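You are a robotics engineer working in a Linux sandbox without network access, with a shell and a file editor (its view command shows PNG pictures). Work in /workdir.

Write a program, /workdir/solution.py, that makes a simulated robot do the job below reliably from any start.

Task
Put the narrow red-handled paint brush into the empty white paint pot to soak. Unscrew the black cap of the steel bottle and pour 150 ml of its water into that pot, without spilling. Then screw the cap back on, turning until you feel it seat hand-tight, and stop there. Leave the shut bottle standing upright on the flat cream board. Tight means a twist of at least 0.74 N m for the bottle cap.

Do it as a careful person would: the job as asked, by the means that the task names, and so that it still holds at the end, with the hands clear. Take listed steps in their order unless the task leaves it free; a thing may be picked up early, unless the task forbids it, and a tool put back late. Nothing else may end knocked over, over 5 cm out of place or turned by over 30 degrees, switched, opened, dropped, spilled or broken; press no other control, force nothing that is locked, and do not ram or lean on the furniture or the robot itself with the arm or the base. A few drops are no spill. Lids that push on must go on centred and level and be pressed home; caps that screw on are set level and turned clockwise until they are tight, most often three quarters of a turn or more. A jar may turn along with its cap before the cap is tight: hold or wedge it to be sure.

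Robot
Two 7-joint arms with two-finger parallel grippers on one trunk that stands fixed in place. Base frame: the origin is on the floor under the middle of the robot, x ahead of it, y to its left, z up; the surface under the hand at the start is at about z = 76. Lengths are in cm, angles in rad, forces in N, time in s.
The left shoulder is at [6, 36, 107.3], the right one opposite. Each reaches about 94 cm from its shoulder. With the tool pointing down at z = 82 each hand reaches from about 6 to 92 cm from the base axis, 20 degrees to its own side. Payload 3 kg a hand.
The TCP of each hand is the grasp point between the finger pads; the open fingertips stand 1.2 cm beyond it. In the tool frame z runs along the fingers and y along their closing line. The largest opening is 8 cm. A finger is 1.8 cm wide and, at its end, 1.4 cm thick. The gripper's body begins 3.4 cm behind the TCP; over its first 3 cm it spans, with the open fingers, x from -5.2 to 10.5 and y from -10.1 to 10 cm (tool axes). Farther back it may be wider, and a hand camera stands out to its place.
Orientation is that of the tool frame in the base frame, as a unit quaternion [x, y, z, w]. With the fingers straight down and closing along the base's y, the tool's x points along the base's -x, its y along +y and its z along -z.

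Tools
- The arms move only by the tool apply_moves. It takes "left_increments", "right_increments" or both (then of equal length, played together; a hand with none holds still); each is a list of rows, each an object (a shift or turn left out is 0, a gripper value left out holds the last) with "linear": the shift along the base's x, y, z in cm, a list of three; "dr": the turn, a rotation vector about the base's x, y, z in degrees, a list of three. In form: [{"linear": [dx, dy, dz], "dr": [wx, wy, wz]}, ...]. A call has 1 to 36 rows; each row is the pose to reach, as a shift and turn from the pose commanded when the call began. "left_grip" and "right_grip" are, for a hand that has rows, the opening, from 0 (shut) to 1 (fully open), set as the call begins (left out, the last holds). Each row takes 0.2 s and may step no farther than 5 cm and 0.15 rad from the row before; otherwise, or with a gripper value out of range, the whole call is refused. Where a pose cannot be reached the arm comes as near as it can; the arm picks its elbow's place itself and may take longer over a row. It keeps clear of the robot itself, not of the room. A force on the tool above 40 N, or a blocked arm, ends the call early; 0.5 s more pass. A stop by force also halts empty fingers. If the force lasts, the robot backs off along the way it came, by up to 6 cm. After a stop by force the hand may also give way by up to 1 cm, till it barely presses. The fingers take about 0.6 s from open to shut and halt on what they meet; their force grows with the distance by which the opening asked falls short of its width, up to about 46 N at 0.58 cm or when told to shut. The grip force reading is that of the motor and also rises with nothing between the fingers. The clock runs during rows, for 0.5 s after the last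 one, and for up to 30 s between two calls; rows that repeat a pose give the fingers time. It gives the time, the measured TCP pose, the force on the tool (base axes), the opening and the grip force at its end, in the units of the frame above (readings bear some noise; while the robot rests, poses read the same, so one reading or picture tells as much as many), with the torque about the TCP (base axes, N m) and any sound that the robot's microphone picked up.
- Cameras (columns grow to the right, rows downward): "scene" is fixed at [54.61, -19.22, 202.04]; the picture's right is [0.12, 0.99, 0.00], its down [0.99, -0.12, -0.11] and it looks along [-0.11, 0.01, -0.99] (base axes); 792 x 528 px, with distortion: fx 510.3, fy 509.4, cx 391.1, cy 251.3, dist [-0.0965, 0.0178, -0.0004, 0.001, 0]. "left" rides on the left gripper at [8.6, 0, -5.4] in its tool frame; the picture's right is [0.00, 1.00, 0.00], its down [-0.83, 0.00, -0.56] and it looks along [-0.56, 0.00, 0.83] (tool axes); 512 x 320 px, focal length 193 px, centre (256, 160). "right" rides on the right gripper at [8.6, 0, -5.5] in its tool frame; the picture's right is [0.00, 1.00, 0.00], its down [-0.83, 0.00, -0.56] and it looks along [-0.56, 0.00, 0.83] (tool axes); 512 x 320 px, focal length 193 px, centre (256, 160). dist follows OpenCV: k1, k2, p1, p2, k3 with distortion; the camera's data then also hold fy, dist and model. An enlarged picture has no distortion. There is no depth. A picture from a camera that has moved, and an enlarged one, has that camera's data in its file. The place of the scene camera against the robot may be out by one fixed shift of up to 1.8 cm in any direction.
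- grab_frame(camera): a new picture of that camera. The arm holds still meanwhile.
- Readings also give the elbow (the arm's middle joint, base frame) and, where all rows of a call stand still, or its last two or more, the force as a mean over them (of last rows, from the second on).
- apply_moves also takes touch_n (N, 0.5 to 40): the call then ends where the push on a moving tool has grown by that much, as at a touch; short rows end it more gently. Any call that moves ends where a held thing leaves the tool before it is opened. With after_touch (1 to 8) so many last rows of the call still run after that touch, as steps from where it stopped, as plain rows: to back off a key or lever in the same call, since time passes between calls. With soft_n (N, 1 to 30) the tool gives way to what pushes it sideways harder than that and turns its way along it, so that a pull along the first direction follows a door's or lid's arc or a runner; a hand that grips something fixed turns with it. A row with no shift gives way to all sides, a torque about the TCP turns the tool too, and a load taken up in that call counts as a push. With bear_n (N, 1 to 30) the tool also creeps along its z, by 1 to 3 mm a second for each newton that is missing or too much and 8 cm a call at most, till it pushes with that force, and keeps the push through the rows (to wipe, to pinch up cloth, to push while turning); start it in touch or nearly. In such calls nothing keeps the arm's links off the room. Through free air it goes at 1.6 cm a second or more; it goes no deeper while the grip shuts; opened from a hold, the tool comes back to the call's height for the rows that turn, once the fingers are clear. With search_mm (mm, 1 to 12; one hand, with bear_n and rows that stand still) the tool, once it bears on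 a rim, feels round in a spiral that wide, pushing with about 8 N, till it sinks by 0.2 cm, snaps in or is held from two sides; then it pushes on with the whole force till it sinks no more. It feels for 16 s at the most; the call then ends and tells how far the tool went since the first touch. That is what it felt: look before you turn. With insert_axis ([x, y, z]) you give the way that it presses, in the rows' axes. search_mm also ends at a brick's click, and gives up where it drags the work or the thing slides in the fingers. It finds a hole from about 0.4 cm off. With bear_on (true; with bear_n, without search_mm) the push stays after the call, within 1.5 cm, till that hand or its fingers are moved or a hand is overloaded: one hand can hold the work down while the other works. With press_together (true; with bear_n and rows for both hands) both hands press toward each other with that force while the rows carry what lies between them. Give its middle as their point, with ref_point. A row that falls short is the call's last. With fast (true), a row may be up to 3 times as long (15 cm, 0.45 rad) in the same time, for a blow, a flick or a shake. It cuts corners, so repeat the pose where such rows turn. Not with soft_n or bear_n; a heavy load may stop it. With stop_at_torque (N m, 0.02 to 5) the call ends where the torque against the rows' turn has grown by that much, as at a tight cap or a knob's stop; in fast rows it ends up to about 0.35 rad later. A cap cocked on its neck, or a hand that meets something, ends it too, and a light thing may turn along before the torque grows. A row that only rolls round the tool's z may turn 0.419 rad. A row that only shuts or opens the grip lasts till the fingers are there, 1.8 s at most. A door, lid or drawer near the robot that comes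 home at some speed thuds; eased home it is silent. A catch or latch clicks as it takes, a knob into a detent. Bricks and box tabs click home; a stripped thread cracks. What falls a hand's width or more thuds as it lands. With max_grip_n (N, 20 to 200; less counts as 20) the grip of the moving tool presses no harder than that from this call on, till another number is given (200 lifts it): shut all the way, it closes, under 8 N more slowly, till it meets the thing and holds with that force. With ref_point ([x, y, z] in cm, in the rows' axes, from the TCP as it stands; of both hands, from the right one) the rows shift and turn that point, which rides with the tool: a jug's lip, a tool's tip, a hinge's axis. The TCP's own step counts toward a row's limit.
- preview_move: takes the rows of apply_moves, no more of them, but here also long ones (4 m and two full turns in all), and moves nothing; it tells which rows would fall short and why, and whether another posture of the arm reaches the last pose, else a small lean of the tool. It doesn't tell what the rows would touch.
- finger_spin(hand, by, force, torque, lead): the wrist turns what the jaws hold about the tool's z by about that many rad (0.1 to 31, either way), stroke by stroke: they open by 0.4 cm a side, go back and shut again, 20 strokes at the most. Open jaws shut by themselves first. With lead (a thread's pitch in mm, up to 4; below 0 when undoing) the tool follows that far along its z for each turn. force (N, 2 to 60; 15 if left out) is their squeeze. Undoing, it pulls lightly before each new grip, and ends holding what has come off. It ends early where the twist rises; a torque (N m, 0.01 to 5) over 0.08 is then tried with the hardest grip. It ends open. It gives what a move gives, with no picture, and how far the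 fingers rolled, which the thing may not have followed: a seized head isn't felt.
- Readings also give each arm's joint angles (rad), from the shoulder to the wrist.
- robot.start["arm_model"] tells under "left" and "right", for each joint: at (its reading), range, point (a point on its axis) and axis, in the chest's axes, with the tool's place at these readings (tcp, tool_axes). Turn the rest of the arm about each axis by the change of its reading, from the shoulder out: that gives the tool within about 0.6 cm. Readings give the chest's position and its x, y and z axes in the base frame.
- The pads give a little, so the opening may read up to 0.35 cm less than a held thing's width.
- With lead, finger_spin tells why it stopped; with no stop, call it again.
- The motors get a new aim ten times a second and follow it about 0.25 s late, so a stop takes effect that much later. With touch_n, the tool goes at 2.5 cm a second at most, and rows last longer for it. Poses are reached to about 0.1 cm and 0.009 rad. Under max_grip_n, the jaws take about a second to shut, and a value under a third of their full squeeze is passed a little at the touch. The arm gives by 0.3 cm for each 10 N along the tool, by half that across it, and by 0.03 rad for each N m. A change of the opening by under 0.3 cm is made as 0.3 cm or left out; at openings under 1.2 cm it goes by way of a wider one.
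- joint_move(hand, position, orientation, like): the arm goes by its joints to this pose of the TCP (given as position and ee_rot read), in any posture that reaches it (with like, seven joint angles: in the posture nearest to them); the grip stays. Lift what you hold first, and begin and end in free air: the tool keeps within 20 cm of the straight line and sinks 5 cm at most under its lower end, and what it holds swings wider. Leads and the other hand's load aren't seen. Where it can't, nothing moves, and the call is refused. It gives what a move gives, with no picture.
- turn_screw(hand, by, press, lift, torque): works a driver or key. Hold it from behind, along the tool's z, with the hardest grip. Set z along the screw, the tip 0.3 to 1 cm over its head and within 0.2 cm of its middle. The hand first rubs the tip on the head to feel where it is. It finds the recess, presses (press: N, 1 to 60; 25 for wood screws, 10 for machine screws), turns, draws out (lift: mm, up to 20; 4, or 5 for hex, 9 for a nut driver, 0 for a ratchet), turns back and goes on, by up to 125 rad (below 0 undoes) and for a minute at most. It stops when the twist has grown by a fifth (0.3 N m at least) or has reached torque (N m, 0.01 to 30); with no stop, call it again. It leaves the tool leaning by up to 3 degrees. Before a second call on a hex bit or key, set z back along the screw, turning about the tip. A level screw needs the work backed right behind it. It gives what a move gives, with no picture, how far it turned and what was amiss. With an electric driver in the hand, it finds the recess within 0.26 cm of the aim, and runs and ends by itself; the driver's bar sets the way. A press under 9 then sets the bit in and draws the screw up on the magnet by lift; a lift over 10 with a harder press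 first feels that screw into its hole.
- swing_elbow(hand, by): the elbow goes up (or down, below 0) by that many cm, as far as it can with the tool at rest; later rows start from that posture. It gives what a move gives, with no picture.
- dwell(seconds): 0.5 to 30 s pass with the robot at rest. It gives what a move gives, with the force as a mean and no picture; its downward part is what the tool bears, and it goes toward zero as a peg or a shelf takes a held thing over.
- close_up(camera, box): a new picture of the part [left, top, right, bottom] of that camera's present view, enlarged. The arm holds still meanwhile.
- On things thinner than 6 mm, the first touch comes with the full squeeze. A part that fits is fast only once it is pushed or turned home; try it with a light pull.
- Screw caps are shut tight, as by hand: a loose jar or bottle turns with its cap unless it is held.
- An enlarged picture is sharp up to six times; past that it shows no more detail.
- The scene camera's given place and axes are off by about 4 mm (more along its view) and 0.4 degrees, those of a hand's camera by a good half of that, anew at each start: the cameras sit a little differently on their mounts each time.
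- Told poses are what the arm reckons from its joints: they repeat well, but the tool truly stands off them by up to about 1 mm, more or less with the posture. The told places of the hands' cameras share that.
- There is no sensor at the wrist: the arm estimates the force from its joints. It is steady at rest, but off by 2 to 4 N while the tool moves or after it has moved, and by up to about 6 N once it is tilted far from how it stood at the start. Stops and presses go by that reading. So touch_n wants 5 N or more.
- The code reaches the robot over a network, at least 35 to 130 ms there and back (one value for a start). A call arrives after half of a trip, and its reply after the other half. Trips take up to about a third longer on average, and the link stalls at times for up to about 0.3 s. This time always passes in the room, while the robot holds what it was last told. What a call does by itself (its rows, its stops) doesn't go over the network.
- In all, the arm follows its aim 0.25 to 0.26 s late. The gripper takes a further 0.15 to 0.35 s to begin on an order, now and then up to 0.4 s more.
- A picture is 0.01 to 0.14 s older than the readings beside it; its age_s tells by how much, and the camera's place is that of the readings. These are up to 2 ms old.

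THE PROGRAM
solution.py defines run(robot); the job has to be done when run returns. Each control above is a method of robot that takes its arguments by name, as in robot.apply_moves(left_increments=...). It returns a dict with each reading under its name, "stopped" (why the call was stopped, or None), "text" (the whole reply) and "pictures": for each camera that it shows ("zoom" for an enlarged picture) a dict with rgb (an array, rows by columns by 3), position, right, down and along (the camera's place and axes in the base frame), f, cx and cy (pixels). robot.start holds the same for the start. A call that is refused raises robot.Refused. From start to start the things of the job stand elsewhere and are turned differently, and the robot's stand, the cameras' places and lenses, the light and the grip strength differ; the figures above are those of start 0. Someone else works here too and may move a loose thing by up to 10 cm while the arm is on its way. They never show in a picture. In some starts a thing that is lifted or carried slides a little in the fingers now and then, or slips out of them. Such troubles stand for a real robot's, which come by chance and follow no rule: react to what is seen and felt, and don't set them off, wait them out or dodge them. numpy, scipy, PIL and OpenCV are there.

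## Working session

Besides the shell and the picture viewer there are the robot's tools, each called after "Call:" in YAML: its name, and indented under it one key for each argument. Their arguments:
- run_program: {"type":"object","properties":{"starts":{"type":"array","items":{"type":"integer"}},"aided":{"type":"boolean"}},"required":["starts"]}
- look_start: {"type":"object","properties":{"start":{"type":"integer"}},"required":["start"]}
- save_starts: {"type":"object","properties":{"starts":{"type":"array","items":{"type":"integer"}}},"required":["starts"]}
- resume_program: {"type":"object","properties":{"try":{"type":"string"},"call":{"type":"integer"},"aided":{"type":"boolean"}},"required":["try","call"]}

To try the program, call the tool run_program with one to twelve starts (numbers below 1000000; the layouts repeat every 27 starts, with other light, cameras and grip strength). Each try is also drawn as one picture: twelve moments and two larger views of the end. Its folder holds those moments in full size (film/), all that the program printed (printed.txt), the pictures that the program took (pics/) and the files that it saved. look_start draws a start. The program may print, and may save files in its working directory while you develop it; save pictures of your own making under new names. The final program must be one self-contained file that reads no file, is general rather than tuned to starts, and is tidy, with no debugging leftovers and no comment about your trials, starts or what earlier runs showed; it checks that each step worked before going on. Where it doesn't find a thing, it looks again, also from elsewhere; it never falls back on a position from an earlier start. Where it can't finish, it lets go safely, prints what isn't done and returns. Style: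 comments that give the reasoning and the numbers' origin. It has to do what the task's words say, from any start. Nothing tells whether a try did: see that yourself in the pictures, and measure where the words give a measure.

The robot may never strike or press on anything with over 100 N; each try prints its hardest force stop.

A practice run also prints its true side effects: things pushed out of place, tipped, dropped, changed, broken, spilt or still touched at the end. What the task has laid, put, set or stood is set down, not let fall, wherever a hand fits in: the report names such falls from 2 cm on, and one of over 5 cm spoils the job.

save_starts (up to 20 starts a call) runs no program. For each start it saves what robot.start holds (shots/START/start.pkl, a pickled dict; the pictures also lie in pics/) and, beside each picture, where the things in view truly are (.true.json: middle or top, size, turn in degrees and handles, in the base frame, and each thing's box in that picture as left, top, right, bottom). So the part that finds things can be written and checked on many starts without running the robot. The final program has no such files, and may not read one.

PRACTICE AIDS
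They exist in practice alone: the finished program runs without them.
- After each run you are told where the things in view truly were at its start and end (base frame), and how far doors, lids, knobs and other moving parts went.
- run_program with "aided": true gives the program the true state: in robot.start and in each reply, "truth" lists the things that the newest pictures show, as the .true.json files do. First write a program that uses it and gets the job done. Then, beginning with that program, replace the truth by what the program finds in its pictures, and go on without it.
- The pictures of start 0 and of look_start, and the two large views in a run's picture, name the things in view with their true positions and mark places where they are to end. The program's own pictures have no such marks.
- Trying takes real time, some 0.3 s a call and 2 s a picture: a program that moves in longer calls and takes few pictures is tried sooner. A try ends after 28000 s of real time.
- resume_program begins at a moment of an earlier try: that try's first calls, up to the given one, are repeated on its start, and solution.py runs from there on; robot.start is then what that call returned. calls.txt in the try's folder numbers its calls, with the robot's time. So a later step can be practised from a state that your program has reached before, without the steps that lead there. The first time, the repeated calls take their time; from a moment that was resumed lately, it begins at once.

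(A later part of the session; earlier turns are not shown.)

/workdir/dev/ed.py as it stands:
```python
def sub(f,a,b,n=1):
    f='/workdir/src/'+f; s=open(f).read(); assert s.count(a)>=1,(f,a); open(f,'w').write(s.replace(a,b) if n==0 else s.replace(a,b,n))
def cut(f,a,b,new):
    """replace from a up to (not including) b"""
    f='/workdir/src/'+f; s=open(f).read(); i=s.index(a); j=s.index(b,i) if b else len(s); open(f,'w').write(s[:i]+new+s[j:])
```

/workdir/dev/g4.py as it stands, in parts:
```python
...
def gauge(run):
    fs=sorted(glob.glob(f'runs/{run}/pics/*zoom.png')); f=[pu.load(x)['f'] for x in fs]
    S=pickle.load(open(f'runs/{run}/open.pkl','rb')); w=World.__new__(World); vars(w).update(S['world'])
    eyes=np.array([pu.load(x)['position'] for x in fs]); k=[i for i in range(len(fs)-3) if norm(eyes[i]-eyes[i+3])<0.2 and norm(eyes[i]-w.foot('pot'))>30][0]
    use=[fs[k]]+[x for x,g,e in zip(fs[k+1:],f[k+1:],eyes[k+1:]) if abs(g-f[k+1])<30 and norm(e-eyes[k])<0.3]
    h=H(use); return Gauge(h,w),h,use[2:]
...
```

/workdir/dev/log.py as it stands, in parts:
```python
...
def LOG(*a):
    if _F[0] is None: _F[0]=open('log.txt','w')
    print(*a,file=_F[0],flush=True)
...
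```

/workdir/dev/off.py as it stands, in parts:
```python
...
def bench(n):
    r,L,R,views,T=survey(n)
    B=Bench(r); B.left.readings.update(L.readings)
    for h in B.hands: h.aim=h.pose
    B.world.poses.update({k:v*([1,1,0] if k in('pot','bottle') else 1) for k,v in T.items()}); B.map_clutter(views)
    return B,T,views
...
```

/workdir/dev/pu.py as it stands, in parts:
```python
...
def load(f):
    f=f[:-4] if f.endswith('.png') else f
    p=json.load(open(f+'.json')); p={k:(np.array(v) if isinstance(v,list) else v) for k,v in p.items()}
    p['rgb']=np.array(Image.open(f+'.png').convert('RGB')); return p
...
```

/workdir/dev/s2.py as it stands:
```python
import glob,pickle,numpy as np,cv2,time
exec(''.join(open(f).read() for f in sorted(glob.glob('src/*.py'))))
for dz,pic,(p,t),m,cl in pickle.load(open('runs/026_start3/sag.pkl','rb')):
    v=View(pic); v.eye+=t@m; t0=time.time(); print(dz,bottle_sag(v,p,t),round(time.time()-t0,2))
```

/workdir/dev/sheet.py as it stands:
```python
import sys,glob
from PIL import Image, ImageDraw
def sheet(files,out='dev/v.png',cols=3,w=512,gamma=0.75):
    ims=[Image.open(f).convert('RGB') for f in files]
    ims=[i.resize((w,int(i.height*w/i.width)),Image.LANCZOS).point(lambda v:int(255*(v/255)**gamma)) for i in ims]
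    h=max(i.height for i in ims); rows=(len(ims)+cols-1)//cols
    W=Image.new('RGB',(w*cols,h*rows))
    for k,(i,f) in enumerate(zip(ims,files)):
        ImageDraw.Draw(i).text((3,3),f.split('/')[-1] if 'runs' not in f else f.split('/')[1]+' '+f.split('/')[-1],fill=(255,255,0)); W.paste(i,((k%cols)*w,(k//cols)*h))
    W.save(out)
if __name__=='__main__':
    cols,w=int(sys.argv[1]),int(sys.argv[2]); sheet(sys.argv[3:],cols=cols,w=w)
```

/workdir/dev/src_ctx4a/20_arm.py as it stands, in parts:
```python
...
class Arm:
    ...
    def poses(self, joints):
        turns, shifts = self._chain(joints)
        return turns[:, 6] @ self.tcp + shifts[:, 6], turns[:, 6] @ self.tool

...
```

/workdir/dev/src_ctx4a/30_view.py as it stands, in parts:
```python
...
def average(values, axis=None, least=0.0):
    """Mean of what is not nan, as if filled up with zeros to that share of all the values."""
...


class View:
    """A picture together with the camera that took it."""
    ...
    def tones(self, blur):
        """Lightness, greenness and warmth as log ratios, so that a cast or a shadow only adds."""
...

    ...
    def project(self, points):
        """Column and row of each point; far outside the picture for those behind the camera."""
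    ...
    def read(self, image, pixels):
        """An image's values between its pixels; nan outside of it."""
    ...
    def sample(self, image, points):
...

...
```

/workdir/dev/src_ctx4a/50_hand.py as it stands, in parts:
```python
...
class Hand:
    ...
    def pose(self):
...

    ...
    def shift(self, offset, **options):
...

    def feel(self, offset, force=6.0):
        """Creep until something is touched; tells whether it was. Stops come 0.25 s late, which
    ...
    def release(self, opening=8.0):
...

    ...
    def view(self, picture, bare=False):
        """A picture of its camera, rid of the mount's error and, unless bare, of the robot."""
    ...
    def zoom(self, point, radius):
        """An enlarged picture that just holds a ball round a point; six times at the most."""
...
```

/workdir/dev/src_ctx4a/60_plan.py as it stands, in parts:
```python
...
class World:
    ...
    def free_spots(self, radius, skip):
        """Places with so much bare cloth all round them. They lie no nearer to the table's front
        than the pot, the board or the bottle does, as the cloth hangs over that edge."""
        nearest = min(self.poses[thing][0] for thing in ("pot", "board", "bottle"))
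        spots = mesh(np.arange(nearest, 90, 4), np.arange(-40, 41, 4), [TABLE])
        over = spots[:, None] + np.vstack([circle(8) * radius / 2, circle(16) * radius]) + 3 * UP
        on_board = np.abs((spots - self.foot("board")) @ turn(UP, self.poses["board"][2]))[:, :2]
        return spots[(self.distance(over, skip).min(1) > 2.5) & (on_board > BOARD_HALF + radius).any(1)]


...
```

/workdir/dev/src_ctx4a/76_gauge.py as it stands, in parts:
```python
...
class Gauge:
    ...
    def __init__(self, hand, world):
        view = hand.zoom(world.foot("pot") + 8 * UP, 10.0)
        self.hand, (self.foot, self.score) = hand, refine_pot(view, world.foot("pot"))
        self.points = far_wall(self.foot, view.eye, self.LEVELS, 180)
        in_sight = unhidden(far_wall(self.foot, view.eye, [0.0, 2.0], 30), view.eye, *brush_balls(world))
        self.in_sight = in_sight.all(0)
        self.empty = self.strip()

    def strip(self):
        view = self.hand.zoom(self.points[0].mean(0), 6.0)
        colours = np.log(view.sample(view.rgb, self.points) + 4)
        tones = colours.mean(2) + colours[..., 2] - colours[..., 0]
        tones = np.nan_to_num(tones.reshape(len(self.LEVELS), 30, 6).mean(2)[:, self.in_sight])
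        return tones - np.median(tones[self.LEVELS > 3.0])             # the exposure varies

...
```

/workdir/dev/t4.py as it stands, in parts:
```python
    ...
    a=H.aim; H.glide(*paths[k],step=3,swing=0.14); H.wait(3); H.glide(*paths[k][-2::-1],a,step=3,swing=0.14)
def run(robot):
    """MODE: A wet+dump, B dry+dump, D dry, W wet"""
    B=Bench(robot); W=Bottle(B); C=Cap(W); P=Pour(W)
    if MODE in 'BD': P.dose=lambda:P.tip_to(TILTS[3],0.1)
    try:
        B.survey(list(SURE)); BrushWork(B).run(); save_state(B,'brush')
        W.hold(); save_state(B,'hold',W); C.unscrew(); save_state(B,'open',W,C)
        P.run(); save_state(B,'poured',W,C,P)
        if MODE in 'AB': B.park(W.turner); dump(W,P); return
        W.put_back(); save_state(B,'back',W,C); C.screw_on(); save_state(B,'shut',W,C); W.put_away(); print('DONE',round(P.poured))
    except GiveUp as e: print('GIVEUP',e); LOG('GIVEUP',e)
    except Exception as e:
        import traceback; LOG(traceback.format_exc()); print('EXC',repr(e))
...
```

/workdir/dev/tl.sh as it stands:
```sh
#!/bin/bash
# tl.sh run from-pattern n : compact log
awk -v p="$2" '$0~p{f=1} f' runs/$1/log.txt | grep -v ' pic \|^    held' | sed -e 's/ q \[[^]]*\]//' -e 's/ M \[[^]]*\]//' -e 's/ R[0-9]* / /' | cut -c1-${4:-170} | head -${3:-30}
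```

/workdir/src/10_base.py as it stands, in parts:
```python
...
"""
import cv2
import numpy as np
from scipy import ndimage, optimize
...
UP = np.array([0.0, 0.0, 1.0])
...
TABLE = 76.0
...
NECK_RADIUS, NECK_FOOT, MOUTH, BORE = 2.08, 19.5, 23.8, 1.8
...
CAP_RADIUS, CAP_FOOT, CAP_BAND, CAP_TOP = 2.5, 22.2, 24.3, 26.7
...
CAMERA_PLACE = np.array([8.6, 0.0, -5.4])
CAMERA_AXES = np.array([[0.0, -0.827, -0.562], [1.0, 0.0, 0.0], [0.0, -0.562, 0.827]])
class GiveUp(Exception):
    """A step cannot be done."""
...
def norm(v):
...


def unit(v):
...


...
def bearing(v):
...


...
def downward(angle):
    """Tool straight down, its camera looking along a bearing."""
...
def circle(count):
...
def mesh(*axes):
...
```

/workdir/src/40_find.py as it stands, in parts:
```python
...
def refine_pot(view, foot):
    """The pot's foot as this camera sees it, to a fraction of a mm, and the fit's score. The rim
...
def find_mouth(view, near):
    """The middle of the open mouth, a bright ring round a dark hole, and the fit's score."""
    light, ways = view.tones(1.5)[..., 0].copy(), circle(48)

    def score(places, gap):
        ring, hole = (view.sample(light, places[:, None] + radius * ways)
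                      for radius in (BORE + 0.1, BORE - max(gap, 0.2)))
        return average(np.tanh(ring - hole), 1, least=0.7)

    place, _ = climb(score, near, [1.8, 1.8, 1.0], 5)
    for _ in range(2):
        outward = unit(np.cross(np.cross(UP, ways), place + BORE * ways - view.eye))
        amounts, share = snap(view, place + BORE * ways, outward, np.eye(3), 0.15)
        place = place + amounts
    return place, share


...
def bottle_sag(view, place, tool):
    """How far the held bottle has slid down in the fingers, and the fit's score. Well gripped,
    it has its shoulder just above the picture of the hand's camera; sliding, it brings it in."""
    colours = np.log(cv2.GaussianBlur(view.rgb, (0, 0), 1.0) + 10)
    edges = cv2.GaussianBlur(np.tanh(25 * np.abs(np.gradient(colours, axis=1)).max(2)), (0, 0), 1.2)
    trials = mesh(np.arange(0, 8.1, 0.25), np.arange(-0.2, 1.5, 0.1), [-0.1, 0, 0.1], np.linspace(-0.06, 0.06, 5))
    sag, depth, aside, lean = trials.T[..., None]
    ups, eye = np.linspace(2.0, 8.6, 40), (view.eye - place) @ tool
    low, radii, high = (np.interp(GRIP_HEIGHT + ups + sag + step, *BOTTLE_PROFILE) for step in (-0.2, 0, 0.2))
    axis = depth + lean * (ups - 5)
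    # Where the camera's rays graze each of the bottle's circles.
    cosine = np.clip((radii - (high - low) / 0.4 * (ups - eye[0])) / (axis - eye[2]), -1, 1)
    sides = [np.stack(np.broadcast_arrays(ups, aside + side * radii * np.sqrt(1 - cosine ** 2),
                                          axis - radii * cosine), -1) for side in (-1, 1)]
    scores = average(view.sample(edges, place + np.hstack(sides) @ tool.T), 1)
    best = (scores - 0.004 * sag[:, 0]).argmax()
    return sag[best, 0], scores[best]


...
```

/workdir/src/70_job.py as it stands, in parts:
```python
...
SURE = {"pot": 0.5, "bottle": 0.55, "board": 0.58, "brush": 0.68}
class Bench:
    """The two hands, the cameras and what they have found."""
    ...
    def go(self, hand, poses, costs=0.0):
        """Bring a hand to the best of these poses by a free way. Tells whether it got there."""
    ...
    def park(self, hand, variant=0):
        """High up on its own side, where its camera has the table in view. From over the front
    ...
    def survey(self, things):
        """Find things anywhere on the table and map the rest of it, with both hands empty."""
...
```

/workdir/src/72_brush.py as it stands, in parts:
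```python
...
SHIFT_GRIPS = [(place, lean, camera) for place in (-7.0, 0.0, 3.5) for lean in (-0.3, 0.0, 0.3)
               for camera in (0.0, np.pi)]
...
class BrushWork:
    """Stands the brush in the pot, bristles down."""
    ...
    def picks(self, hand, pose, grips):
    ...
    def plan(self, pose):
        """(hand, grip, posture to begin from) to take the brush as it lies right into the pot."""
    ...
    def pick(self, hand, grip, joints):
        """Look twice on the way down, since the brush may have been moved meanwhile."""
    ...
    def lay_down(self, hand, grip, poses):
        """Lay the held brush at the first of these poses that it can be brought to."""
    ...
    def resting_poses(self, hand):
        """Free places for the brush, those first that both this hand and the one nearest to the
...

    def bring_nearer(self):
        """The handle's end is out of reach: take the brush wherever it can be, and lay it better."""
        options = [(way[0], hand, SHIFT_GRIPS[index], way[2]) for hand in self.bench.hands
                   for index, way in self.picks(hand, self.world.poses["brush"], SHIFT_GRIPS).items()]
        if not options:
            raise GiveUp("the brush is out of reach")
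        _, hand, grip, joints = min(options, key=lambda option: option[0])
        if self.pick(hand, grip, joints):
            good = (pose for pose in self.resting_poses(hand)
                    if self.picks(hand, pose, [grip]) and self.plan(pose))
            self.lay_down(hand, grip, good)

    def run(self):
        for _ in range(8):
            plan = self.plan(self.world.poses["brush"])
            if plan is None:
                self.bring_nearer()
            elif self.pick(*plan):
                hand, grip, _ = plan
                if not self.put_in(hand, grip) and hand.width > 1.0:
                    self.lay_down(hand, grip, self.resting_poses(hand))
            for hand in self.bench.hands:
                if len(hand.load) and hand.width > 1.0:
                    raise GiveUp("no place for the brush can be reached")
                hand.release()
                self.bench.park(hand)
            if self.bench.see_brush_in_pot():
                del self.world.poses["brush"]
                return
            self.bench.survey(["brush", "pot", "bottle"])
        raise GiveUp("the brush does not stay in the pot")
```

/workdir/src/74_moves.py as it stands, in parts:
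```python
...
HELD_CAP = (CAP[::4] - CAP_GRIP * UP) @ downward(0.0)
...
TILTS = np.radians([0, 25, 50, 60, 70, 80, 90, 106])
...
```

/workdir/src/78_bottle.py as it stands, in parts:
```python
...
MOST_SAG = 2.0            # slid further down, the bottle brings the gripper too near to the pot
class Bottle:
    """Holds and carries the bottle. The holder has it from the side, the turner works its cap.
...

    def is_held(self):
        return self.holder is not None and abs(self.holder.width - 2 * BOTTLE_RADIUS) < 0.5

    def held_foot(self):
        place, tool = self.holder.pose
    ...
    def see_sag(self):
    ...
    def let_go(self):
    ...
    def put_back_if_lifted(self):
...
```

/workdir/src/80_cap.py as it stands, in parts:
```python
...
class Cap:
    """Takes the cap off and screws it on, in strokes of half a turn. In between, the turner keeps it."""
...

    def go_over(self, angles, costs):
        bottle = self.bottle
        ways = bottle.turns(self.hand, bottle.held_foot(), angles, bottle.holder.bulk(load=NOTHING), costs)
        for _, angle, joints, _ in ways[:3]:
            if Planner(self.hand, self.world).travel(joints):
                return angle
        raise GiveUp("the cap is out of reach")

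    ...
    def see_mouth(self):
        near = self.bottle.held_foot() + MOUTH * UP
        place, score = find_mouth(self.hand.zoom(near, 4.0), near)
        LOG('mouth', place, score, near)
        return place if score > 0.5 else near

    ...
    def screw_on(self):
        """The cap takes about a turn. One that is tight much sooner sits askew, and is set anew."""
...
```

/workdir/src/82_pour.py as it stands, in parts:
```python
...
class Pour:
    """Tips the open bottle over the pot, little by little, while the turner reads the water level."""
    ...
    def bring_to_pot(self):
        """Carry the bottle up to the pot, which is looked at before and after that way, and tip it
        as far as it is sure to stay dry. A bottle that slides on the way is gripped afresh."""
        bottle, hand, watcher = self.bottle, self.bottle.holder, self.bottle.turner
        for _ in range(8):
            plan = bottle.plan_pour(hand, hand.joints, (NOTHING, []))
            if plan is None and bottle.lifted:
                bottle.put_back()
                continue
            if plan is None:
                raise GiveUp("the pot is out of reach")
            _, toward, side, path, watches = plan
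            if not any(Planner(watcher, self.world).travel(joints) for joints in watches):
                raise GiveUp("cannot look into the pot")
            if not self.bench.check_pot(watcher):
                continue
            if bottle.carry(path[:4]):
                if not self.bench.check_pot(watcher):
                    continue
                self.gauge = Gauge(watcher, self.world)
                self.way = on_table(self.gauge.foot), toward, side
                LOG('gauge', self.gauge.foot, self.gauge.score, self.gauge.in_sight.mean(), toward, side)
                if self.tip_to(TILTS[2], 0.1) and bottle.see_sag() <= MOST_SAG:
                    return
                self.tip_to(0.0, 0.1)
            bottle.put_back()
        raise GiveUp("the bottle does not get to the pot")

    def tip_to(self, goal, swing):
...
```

```bash
cd /workdir; for s in 3 7 16; do echo "== $s"; grep '^sag' runs/027_start$s/log.txt | cut -c5- | tr '\n' '|'; echo; grep '^down\|^slide\|^cap se\|^turned\|^on board\|MOVED\|REFUSED\|^gauge' runs/027_start$s/log.txt | cut -c1-130; done; dev/tl.sh 027_start4 '<pick' 200 200 | uniq -c -f2 | cut -c1-170 | head
```

```text
== 3
0.5 0.84 -0.03|0.0 0.83 -0.06|0.0 0.81 -0.08|0.25 0.78 -0.08|0.0 0.79 -0.11|0.5 0.72 -0.04|0.0 0.8 0.01|0.0 0.78 -0.05|0.0 0.73 -0.09|0.0 0.73 -0.02|0.0 0.8 -0.1|0.0 0.86 -0.06|0.0 0.75 0.03|0.25 0.85 -0.09|0.0 0.73 0.0|0.0 0.72 -0.03|
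gauge [54.59 12.89 76.02] 0.8222222222222222 0.7 2.792526803190927 -1
down [ 0.02 -0.01  0.  ]
slide [-0.48  0.    0.23] [0.   0.46 0.  ] 0.5419546538001782 [-0.15  0.04  0.  ]
cap seat [-0.02 -0.04  1.11]
cap search [ 0.24 -0.17 -0.05]
turned 6.272545868887712
on board [0.9  0.79 0.77] [ 0.15 -0.17  0.  ]
== 7
0.25 0.83 -0.03|0.25 0.86 -0.05|0.0 0.8 -0.03|0.75 0.82 0.52|0.5 0.79 0.45|0.5 0.73 0.48|0.5 0.69 0.51|0.5 0.79 0.54|0.5 0.76 0.54|0.5 0.78 0.46|0.75 0.82 0.41|0.75 0.89 0.42|0.25 0.82 0.48|0.25 0.82 -0.01|0.0 0.85 -0.07|0.0 0.79 -0.08|0.25 0.68 0.0|0.0 0.78 0.0|
gauge [42.55 18.08 76.22] 0.8444444444444444 0.7333333333333333 2.792526803190927 -1
down [0.03 0.03 0.54]
slide [-0.02  0.   -0.01] [ 0.   -0.37  0.  ] 0.7691236263299943 [-0.04 -0.1   0.  ]
cap seat [ 0.03 -0.03  1.15]
cap search [ 0.16  0.11 -0.03]
turned 6.327946772491284
on board [0.78 0.81 0.  ] [-0.25  0.1   0.  ]
== 16
0.0 0.54 0.03|0.25 0.59 0.01|0.0 0.62 -0.01|0.0 0.61 -0.03|0.0 0.6 0.06|0.0 0.59 0.04|0.0 0.61 0.06|0.0 0.56 0.05|0.0 0.56 0.0|4.75 0.62 5.02|4.75 0.58 5.0|4.75 0.62 4.99|4.75 0.62 5.02|3.75 0.58 -0.07|4.0 0.57 -0.13|4.0 0.58 -0.06|4.0 0.58 -0.07|0.0 0.53 -0.03|0.0 0.57 -0.0|0.0 0.54 -0.01|0.25 0.57 -0.08|0.0 0.59 -0.05|
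REFUSED joint_move left it found no way there; nothing moved
REFUSED joint_move left it found no way there; nothing moved
gauge [34.59 14.67 76.26] 0.8666666666666667 0.7 3.141592653589793 -1
down [-0.01 -0.05  0.  ]
slide [-0.14  0.    0.16] [0.   0.64 0.  ] 0.526044438796721 [ 0.4   0.22 -0.  ]
cap seat [ 0.04 -0.07  0.91]
cap search [-0.26 -0.11 -0.23]
turned 6.313852974164938
down [ 0.14 -0.06  5.02]
on board [0.54 0.7  0.74] [ 0.54 25.25  0.  ]
down [-0.   -0.03 -0.04]
on board [0.48 0.65 0.7 ] [ 0.71 25.    0.  ]
on board [0.79 0.82 0.74] [-0.14 -0.14  0.  ]
      1   <pick 0.4s True
     59   <plan 0.4s None
      1   <lay_down 12.4s False
      1 GIVEUP no place for the brush can be reached
```

```bash
cd /workdir; python3 - <<'E'
exec(open('dev/ed.py').read())
cut('72_brush.py','    def bring_nearer','    def run(self)','''    def bring_nearer(self):
        """The handle's end is out of reach: take the brush wherever it can be, and lay it better."""
        old = self.world.poses["brush"]
        options = [(way[0], hand, SHIFT_GRIPS[index], way[2]) for hand in self.bench.hands
                   for index, way in self.picks(hand, old, SHIFT_GRIPS).items()]
        for _, hand, grip, joints in sorted(options, key=lambda option: option[0])[:4]:
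            good = list(itertools.islice((pose for pose in self.resting_poses(hand)
                                          if self.picks(hand, pose, [grip]) and self.plan(pose)), 3))
            if good:
                if self.pick(hand, grip, joints):
                    self.lay_down(hand, grip, good + [old])
                return
        raise GiveUp("the brush cannot be brought to the pot")

''')
sub('10_base.py','import cv2\n','import itertools\n\nimport cv2\n')
E
grep -n 'pic right' runs/027_start16/log.txt | tail -14 | head -3; python3 dev/sheet.py 4 400 $(ls runs/027_start16/pics/*right.png | tail -24 | awk 'NR==1||NR==3||NR==5||NR==9||NR==11||NR==13||NR==15||NR==21')
```

```text
298:#177 pic right R703
302:#179 pic right R707
306:#181 pic right R710
```

View /workdir/dev/v.png

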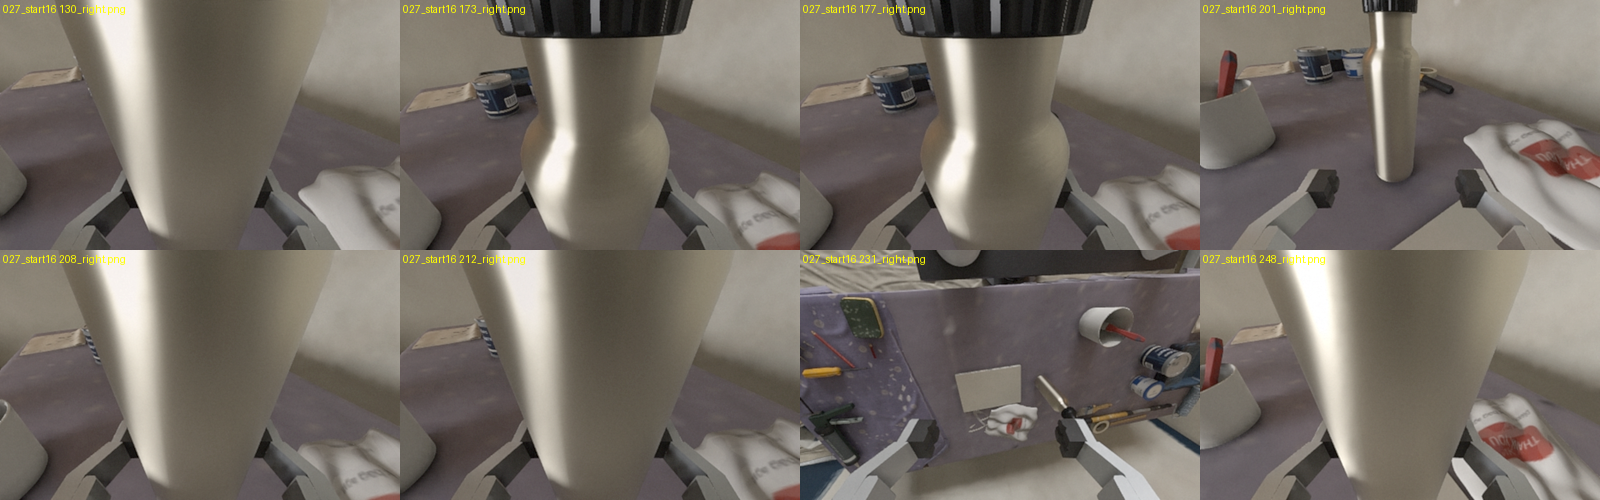

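```bash
cd /workdir; cat > dev/s3.py <<'E'
import glob,pickle,numpy as np,cv2,time,re,json,sys
from PIL import Image
exec(''.join(open(f).read() for f in sorted(glob.glob('src/*.py'))))
def cases(run):
    L=open(run+'/log.txt').read().split('\n')
    mounts=[np.array(re.search(r'\[(.*?)\]',l)[1].split(','),float) for l in L if '<camera_error' in l]
    for h,m in zip(('left','right'),mounts):
        files=sorted(glob.glob(f'{run}/pics/*_{h}.png'),key=lambda f:int(f.split('/')[-1].split('_')[0]))
        files=[f for f in files if not f.split('/')[-1].startswith('000')]
        idx=[i for i,l in enumerate(L) if re.match(r'#\d+ pic '+h,l)]
        calls=dict((l.split()[0],l.split()[-1]) for l in open(run+'/calls.txt') if l[0].isdigit())
        idx=[i for i in idx if calls.get(L[i].split()[0][1:])=='grab_frame']
        for i,f in zip(idx,files):
            if L[i+1].startswith('sag'):
                j=json.load(open(f[:-4]+'.json')); j['rgb']=np.array(Image.open(f).convert('RGB')); v=View(j)
                t=Rotation.from_matrix(v.axes.T@CAMERA_AXES.T).as_matrix(); p=v.eye-t@CAMERA_PLACE; v.eye+=t@m
                yield f,float(L[i+1].split()[3]),v,p,t
if __name__=='__main__':
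  for run in sys.argv[1:]:
    R=[(tr,*bottle_sag(v,p,t)) for f,tr,v,p,t in cases(run)]
    if R: R=np.array(R); print(run[5:],'err',np.round(R[:,1]-R[:,0],1).tolist(),'score',R[:,2].min().round(2),R[:,2].max().round(2))
E
python3 dev/s3.py runs/027_start{3,7,16}
python3 - <<'E'
exec(open('/workdir/dev/ed.py').read())
cut('40_find.py','    colours = np.log(cv2.GaussianBlur(view.rgb, (0, 0), 1.0) + 10)','    trials = mesh(np.arange(0, 8.1','''    colours = np.log(cv2.GaussianBlur(view.rgb, (0, 0), 1.0) + 10)
    slopes = np.gradient(colours, axis=1)
    # The outline may be faint but is sharp, unlike the edges of the highlights on the steel.
    sharp = np.abs(slopes - cv2.medianBlur(cv2.GaussianBlur(slopes, (0, 0), 2.0), 5)).max(2)
    edges = cv2.GaussianBlur(np.tanh(100 * sharp), (0, 0), 1.2)
''')
E
python3 dev/s3.py runs/027_start{3,7,16}
```

```text
027_start3 err [0.0, 0.1, 0.1, 1.1, 1.4, 1.5, -0.0, 0.0, 0.1, 1.0, 0.1, 0.1, -0.0, 0.1, 0.0, 0.0] score 0.63 0.82
027_start7 err [0.0, 0.0, 0.8, -0.0, 0.0, 0.0, -0.0, -0.0, -0.0, 0.0, -0.2, 0.1, 0.0, 0.3, 0.1, 0.1, 0.2, 0.0] score 0.69 0.84
027_start16 err [1.0, 4.0, 3.5, -0.1, -0.0, -5.0, -5.0, -5.0, 0.1, 0.1, 0.1, 5.0, 5.0, 1.0, 1.1] score 0.38 0.76
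027_start3 err [0.0, 0.1, 0.1, 0.1, 0.4, 0.0, -0.0, 0.0, 0.1, 0.0, 0.1, 0.1, -0.0, 0.1, 0.0, 0.0] score 0.8 0.93
027_start7 err [0.0, 0.6, 0.0, -0.0, 0.0, 0.0, -0.0, -0.0, -0.0, 0.0, 0.1, 0.3, 0.0, 0.3, 0.3, 0.1, 0.2, 0.2] score 0.85 0.95
027_start16 err [1.5, 4.0, 3.5, -0.1, -0.0, -5.0, -5.0, -5.0, 0.1, 0.1, 0.1, 5.0, 5.0, 1.5, 0.1] score 0.63 0.9
```

```bash
cd /workdir; sed -i "s/^        idx=\[i for i in idx if calls.*/        if len(idx)!=len(files): continue/" dev/s3.py; python3 dev/s3.py runs/027_start{3,7,16}; python3 dev/s2.py | cut -c1-60
```

```text
027_start3 err [0.0, 0.1, 0.1, 0.1, 0.4, 0.0, -0.0, 0.0, 0.1, 0.0, 0.1, 0.1, -0.0, 0.1, 0.0, 0.0] score 0.8 0.93
027_start7 err [0.0, 0.6, 0.0, -0.0, 0.0, 0.0, -0.0, -0.0, -0.0, 0.0, 0.1, 0.3, 0.0, 0.3, 0.3, 0.1, 0.2, 0.2] score 0.85 0.95
027_start16 err [-0.0, -0.0, 0.0, 0.0, -0.1, -0.0, -0.1, -0.0, 0.0, -0.0, 0.0, 0.0, -0.0, 0.1, 0.4, 0.1, 0.1, 0.0, 0.2, 0.0, 0.1, 0.0] score 0.71 0.91
0 (np.float64(0.0), np.float64(0.9229059219360352)) 0.25
0.5 (np.float64(0.5), np.float64(0.9216870307922364)) 0.15
1 (np.float64(1.0), np.float64(0.9040349960327149)) 0.15
2 (np.float64(2.0), np.float64(0.9301050186157227)) 0.15
3 (np.float64(3.0), np.float64(0.915229320526123)) 0.15
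4 (np.float64(4.0), np.float64(0.9336729049682617)) 0.16
```

```bash
cd /workdir; for s in 027_start3 027_start7 027_start16; do echo "== $s"; grep -A1 -B3 '^mouth\|^cap seat' runs/$s/log.txt | grep -v ' pic \|^--\|STATE' | sed -e 's/ q \[[^]]*\]//' -e 's/ M \[[^]]*\]//' -e 's/ R[0-9]* / /' | cut -c1-130; done
```

```text
== 027_start3
#76 apply t141.7 l [35.18, -13.86, 108.21] F [-0.5, 0.6, -0.1] w 4.98 
    held le cap [ 0.53  0.08 -0.69] tilt 0 0
mouth [ 35.18 -14.04  99.84] 0.8958333333333334 [ 35.19 -13.85  99.77]
#122 joint t189.9 l [35.26, -13.82, 108.22] F [1.0, -0.9, -1.8] w 4.94 
    held le cap [ 0.1  -0.03 -0.58] tilt 0 0
mouth [ 35.03 -14.    99.9 ] 0.8958333333333334 [ 35.18 -13.91  99.8 ]
    held le cap [ 0.07 -0.07 -0.53] tilt 1 1
#127 apply t196.8 l [34.57, -14.17, 101.56] F [-0.4, 1.4, -0.4] w 4.94 {'touch_n': 6.0} !! stopped in row 4 (left hand): the force
    held le cap [ 0.07  0.02 -0.54] tilt 1 1
cap seat [-0.02 -0.04  1.11]
#128 apply t202.6 l [34.83, -14.3, 100.4] F [1.1, 0.4, -1.7] w 4.9 {'bear_n': 6.0, 'search_mm': 5.0} !! the left tool went since t
== 027_start7
#99 apply t155.1 l [27.37, -2.46, 108.23] F [-1.6, -1.2, -2.5] w 5.01 
    held le cap [-0.41  0.38 -0.77] tilt 0 0
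mouth [27.46 -2.44 99.85] 0.9166666666666666 [27.34 -2.36 99.76]
#141 joint t193.5 l [27.4, -2.4, 108.26] F [-2.2, 1.0, -0.8] w 5.01 
    held le cap [-0.42  0.43 -0.74] tilt 0 0
mouth [27.43 -2.54 99.85] 0.9166666666666666 [27.31 -2.38 99.75]
    held le cap [-0.42  0.37 -0.74] tilt 0 0
#146 apply t200.5 l [27.37, -2.57, 101.36] F [-1.6, -1.2, -1.1] w 5.01 {'touch_n': 6.0} !! stopped in row 3 (left hand): the force
    held le cap [-0.42  0.38 -0.74] tilt 0 0
cap seat [ 0.03 -0.03  1.15]
#147 apply t205.0 l [27.5, -2.43, 100.18] F [-1.8, 0.6, -1.3] w 5.01 {'bear_n': 6.0, 'search_mm': 5.0} !! the left tool went since
== 027_start16
#80 apply t133.6 l [59.33, -6.25, 108.24] F [1.0, 0.8, 0.0] w 4.96 
    held le cap [-0.68 -0.03 -0.76] tilt 0 0
mouth [ 58.91  -6.52 100.91] 0.625 [59.38 -6.15 99.83]
#116 joint t169.4 l [59.27, -6.27, 108.21] F [1.6, 0.8, 0.6] w 4.96 
    held le cap [-0.65  0.   -0.79] tilt 0 0
mouth [59.31 -6.3  99.91] 0.9166666666666666 [59.38 -6.18 99.82]
    held le cap [-0.67  0.06 -0.75] tilt 0 0
#121 apply t176.7 l [59.66, -6.14, 101.35] F [0.4, 0.8, 1.9] w 4.96 {'touch_n': 6.0} !! stopped in row 4 (left hand): the force on
    held le cap [-0.69  0.06 -0.75] tilt 0 0
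cap seat [ 0.04 -0.07  0.91]
#122 apply t182.8 l [59.36, -6.18, 100.21] F [0.3, -1.3, 1.4] w 4.93 {'bear_n': 6.0, 'search_mm': 5.0} !! the left tool went since
```

```bash
cd /workdir; cat > dev/m1.py <<'E'
import glob,pickle,numpy as np,cv2,time,re,json,sys
from PIL import Image
exec(''.join(open(f).read() for f in sorted(glob.glob('src/*.py'))))
np.set_printoptions(precision=2,suppress=True,linewidth=200)
ims=[]
for run in sys.argv[1:]:
    L=open(run+'/log.txt').read().split('\n')
    mounts=dict(zip(('left','right'),[np.array(re.search(r'\[(.*?)\]',l)[1].split(','),float) for l in L if '<camera_error' in l]))
    zs=sorted(glob.glob(run+'/pics/*_zoom.png'),key=lambda f:int(f.split('/')[-1].split('_')[0]))
    for i,l in enumerate(L):
        if l.startswith('mouth'):
            near=np.array(re.findall(r'\[(.*?)\]',l)[1].split(),float); h=L[i-1].split()[2]
            c=[]
            for f in zs:
                j=json.load(open(f[:-4]+'.json')); j['rgb']=np.zeros((320,512,3)); v=View(j)
                if norm(v.project(near)-[256,160])<45 and 13<v.eye[2]-near[2]<14.6: c.append(f)
            k=sum(x.startswith('mouth') for x in L[:i]); c=[f for f in c if 1]
            if k>=len(c): continue
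            f=c[k]; j=json.load(open(f[:-4]+'.json')); j['rgb']=np.array(Image.open(f).convert('RGB')); v=View(j)
            t=Rotation.from_matrix(v.axes.T@CAMERA_AXES.T).as_matrix(); v.eye+=t@mounts[h]
            p,s=find_mouth(v,near); print(f,p-near,round(s,2),'was',l[6:34])
            im=v.rgb.astype(np.uint8).copy()
            for q in v.project(p+BORE*circle(24)): cv2.circle(im,tuple(np.round(q).astype(int)),1,(255,0,0))
            ims.append(cv2.resize(im,(384,240)))
while len(ims)%4: ims.append(ims[0]*0)
cv2.imwrite('dev/v.png',np.vstack([np.hstack(ims[i:i+4]) for i in range(0,len(ims),4)])[...,::-1])
E
python3 dev/m1.py runs/027_start{3,7,16}
```

```text
runs/027_start3/pics/059_zoom.png [-1.09 -1.12 -0.11] 0.5 was [ 35.18 -14.04  99.84] 0.895
runs/027_start3/pics/061_zoom.png [ 0.78 -0.54 -0.43] 0.58 was [ 35.03 -14.    99.9 ] 0.895
runs/027_start7/pics/084_zoom.png [0.11 0.79 0.82] 0.44 was [27.46 -2.44 99.85] 0.916666
runs/027_start7/pics/087_zoom.png [ 0.82 -0.6  -0.28] 0.58 was [27.43 -2.54 99.85] 0.916666
runs/027_start16/pics/062_zoom.png [0.33 1.87 1.61] 0.46 was [ 58.91  -6.52 100.91] 0.625
runs/027_start16/pics/064_zoom.png [ 0.49 -1.19  1.05] 0.35 was [59.31 -6.3  99.91] 0.916666
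```

View /workdir/dev/v.png

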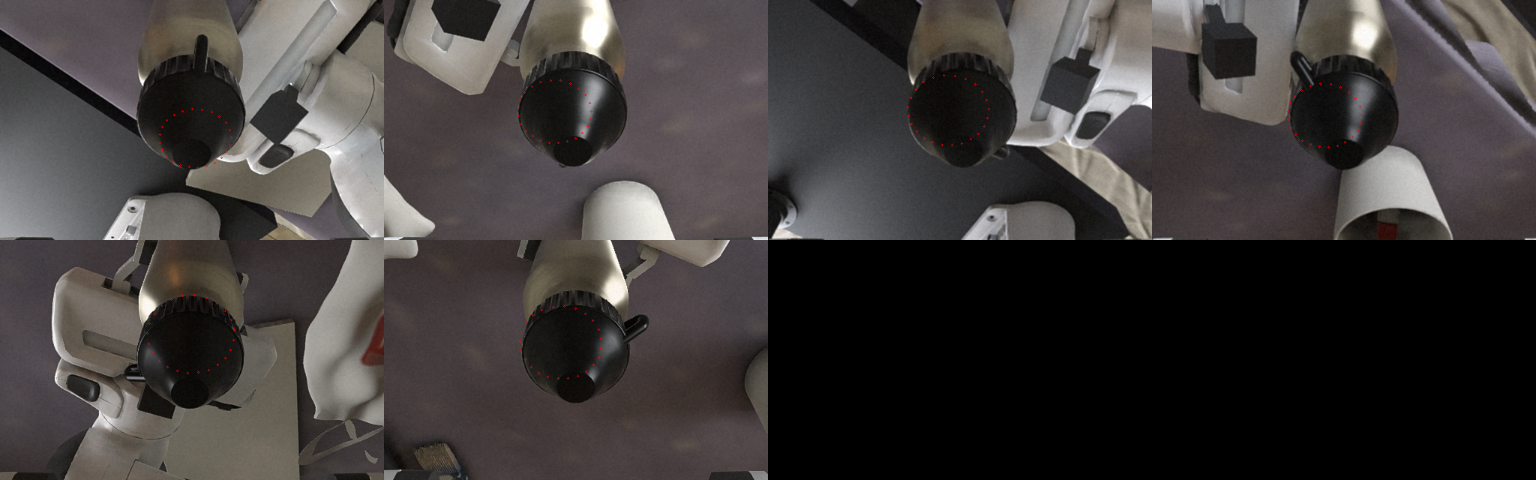

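```bash
cd /workdir; sed -i 's/c=\[f for f in c if 1\]/c=c[2:]/' dev/m1.py; python3 dev/m1.py runs/027_start{3,7,16}
```

```text
runs/027_start3/pics/096_zoom.png [-0.01 -0.18  0.07] 0.9 was [ 35.18 -14.04  99.84] 0.895
runs/027_start3/pics/148_zoom.png [-0.15 -0.09  0.1 ] 0.9 was [ 35.03 -14.    99.9 ] 0.895
runs/027_start7/pics/121_zoom.png [ 0.12 -0.08  0.09] 0.92 was [27.46 -2.44 99.85] 0.916666
runs/027_start7/pics/167_zoom.png [ 0.12 -0.16  0.1 ] 0.92 was [27.43 -2.54 99.85] 0.916666
runs/027_start16/pics/100_zoom.png [-0.06 -0.17  0.1 ] 0.92 was [ 58.91  -6.52 100.91] 0.625
runs/027_start16/pics/141_zoom.png [-0.07 -0.12  0.09] 0.9 was [59.31 -6.3  99.91] 0.916666
```

View /workdir/dev/v.png

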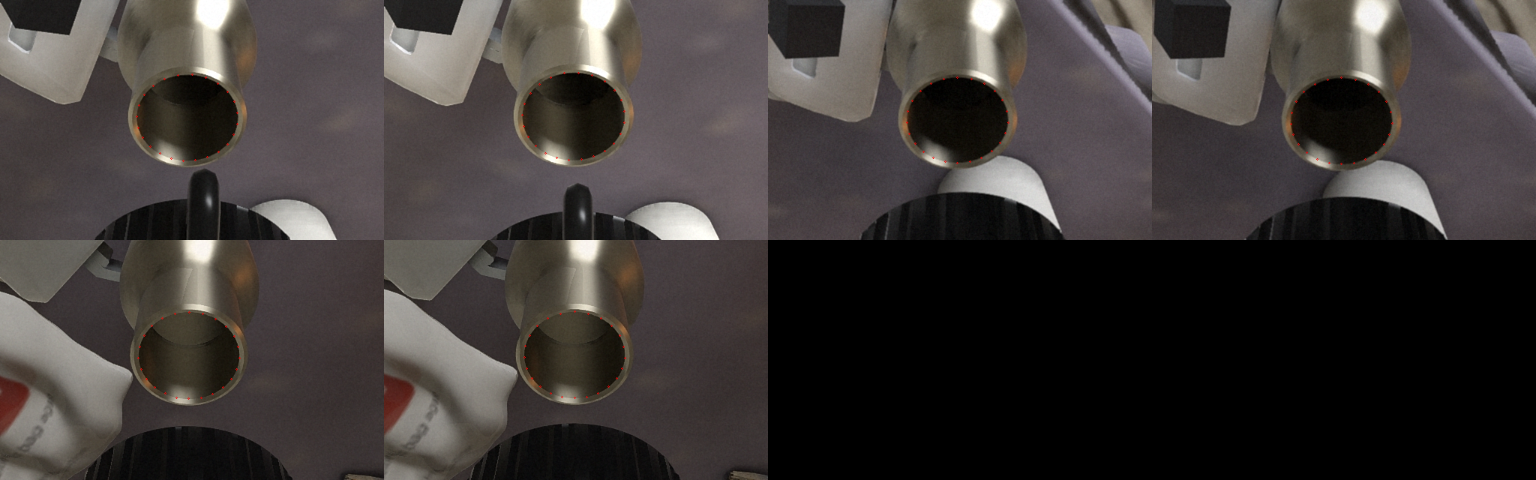

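```bash
cd /workdir; python3 - <<'E'
exec(open('/workdir/dev/ed.py').read())
sub('40_find.py','slopes - cv2.medianBlur(cv2.GaussianBlur(slopes, (0, 0), 2.0), 5))','slopes - cv2.GaussianBlur(slopes, (0, 0), 2.2))')
cut('40_find.py','    def score(places, gap):\n        ring, hole','    for _ in range(2):\n        outward = unit(np.cross(np.cross(UP, ways)','''    places = near + mesh(*[np.arange(-1.5, 1.55, 0.1)] * 2, [0])
    ring, hole = (view.sample(light, places[:, None] + radius * ways) for radius in (BORE + 0.12, BORE - 0.2))
    place = places[average(np.tanh(ring - hole), 1, least=0.7).argmax()]
''')
sub('40_find.py','''    light, ways = view.tones(1.5)[..., 0].copy(), circle(48)

''','''    light, ways = view.tones(1.5)[..., 0].copy(), circle(48)
''')
sub('80_cap.py','return place if score > 0.5 else near','return place if score > 0.7 else near')
sub('60_plan.py','''min(self.poses[thing][0] for thing in ("pot", "board", "bottle"))''','''min(pose[0] for thing, pose in self.poses.items() if thing != "brush")''')
# brush: old place as last resort
sub('72_brush.py','''                    self.lay_down(hand, grip, self.resting_poses(hand))''','''                    self.lay_down(hand, grip, [self.world.poses["brush"], *self.resting_poses(hand)])''')
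# gauge: pot still there
sub('76_gauge.py','''        view = hand.zoom(world.foot("pot") + 8 * UP, 10.0)
        self.hand, (self.foot, self.score) = hand, refine_pot(view, world.foot("pot"))
''','''        view = hand.zoom(world.foot("pot") + 8 * UP, 10.0)
        self.hand, (self.foot, self.score) = hand, refine_pot(view, world.foot("pot"))
''')
sub('76_gauge.py','''    def strip(self):''','''    def pot_has_stayed(self):
        foot, score = refine_pot(self.hand.zoom(self.foot + 8 * UP, 10.0), self.foot)
        LOG('stayed', foot - self.foot, score, self.score)
        return norm(foot - self.foot) < 0.5 and score > 0.4 * self.score

    def strip(self):''')
sub('82_pour.py','''                if self.tip_to(TILTS[2], 0.1) and bottle.see_sag() <= MOST_SAG:
                    return''','''                if (self.tip_to(TILTS[2], 0.1) and bottle.see_sag() <= MOST_SAG
                        and self.gauge.pot_has_stayed()):
                    return''')
sub('80_cap.py','''    def go_over(''','''    def is_held(self):
        return self.hand is not None and self.hand.load is HELD_CAP and self.hand.width > CAP_RADIUS

    def go_over(''')
cut('90_run.py','def run(robot):',None,'''def let_go_safely(bench, bottle, cap, troubles):
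    """Stand the bottle down and shut it if that can be done. What is then still in a hand is
    lowered until it rests on something, and the hands are drawn back."""
    with contextlib.suppress(*troubles):
        bottle.put_back_if_lifted()
        if cap.is_held() and bottle.is_held():
            cap.screw_on()
    for hand in sorted(bench.hands, key=lambda hand: hand is bottle.holder):
        with contextlib.suppress(*troubles):
            if hand is cap.hand and cap.is_held():
                spots = bench.world.free_spots(7.0, ())[::5]
                bench.go(hand, [(spot + 20 * UP, downward(bearing(spot))) for spot in spots])
            if len(hand.load) and hand.width > 1.0:
                hand.feel((TABLE - hand.pose[0][2]) * UP)
            if hand is bottle.holder:
                bottle.let_go()
            else:
                hand.release()
                hand.shift(-9 * hand.aim[1][:, 2], step=1.5)
            bench.park(hand)


def run(robot):
    bench = Bench(robot)
    bottle = Bottle(bench)
    cap, pour = Cap(bottle), Pour(bottle)
    steps = [("the brush is not in the pot", [lambda: bench.survey(list(SURE)), BrushWork(bench).run]),
             ("the water is not all poured", [bottle.hold, cap.unscrew, pour.run]),
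             ("the cap is not known to be tight", [bottle.put_back, cap.screw_on]),
             ("the bottle is not on the board", [bottle.put_away])]
    troubles = GiveUp, robot.Refused
    try:
        while steps:
            for action in steps[0][1]:
                action()
            del steps[0]
    except troubles as reason:
        let_go_safely(bench, bottle, cap, troubles)
        print(f"Stopped, since {reason}. Not done: {'; '.join(left for left, _ in steps)}.")
    else:
        print(f"Done, with {pour.poured:.0f} ml in the pot.")
''')
sub('10_base.py','import itertools\n','import contextlib\nimport itertools\n')
E
python3 dev/m1.py runs/027_start{3,7,16} | cut -c1-70; python3 dev/s3.py runs/027_start{3,7,16} | cut -c1-200; sed -i "s/^MODE=.*/MODE='W'/" dev/t4.py; dev/build.sh dev/log.py dev/t4.py
```

```text
runs/027_start3/pics/096_zoom.png [-0.01 -0.18  0.06] 0.92 was [ 35.18
runs/027_start3/pics/148_zoom.png [-0.15 -0.09  0.1 ] 0.9 was [ 35.03 
runs/027_start7/pics/121_zoom.png [ 0.12 -0.08  0.09] 0.92 was [27.46 
runs/027_start7/pics/167_zoom.png [ 0.12 -0.16  0.1 ] 0.92 was [27.43 
runs/027_start16/pics/100_zoom.png [-0.06 -0.17  0.1 ] 0.92 was [ 58.9
runs/027_start16/pics/141_zoom.png [-0.07 -0.12  0.08] 0.9 was [59.31 
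027_start3 err [0.0, 0.1, 0.1, 0.1, 0.4, 0.3, -0.0, 0.0, 0.1, 0.0, 0.1, 0.1, -0.0, 0.1, 0.0, 0.0] score 0.81 0.94
027_start7 err [0.0, 0.6, 0.0, 0.2, 0.0, 0.0, -0.0, -0.5, 0.2, 0.0, 0.1, 0.3, -0.2, 0.3, 0.3, 0.1, 0.2, 0.2] score 0.85 0.95
027_start16 err [-0.0, -0.0, 0.0, 0.0, -0.1, -0.0, -0.1, -0.0, 0.0, -0.0, 0.0, 0.0, -0.0, 0.1, 0.4, 0.1, 0.1, 0.5, 0.2, 0.0, 0.1, 0.0] score 0.71 0.91
2190 solution.py
```

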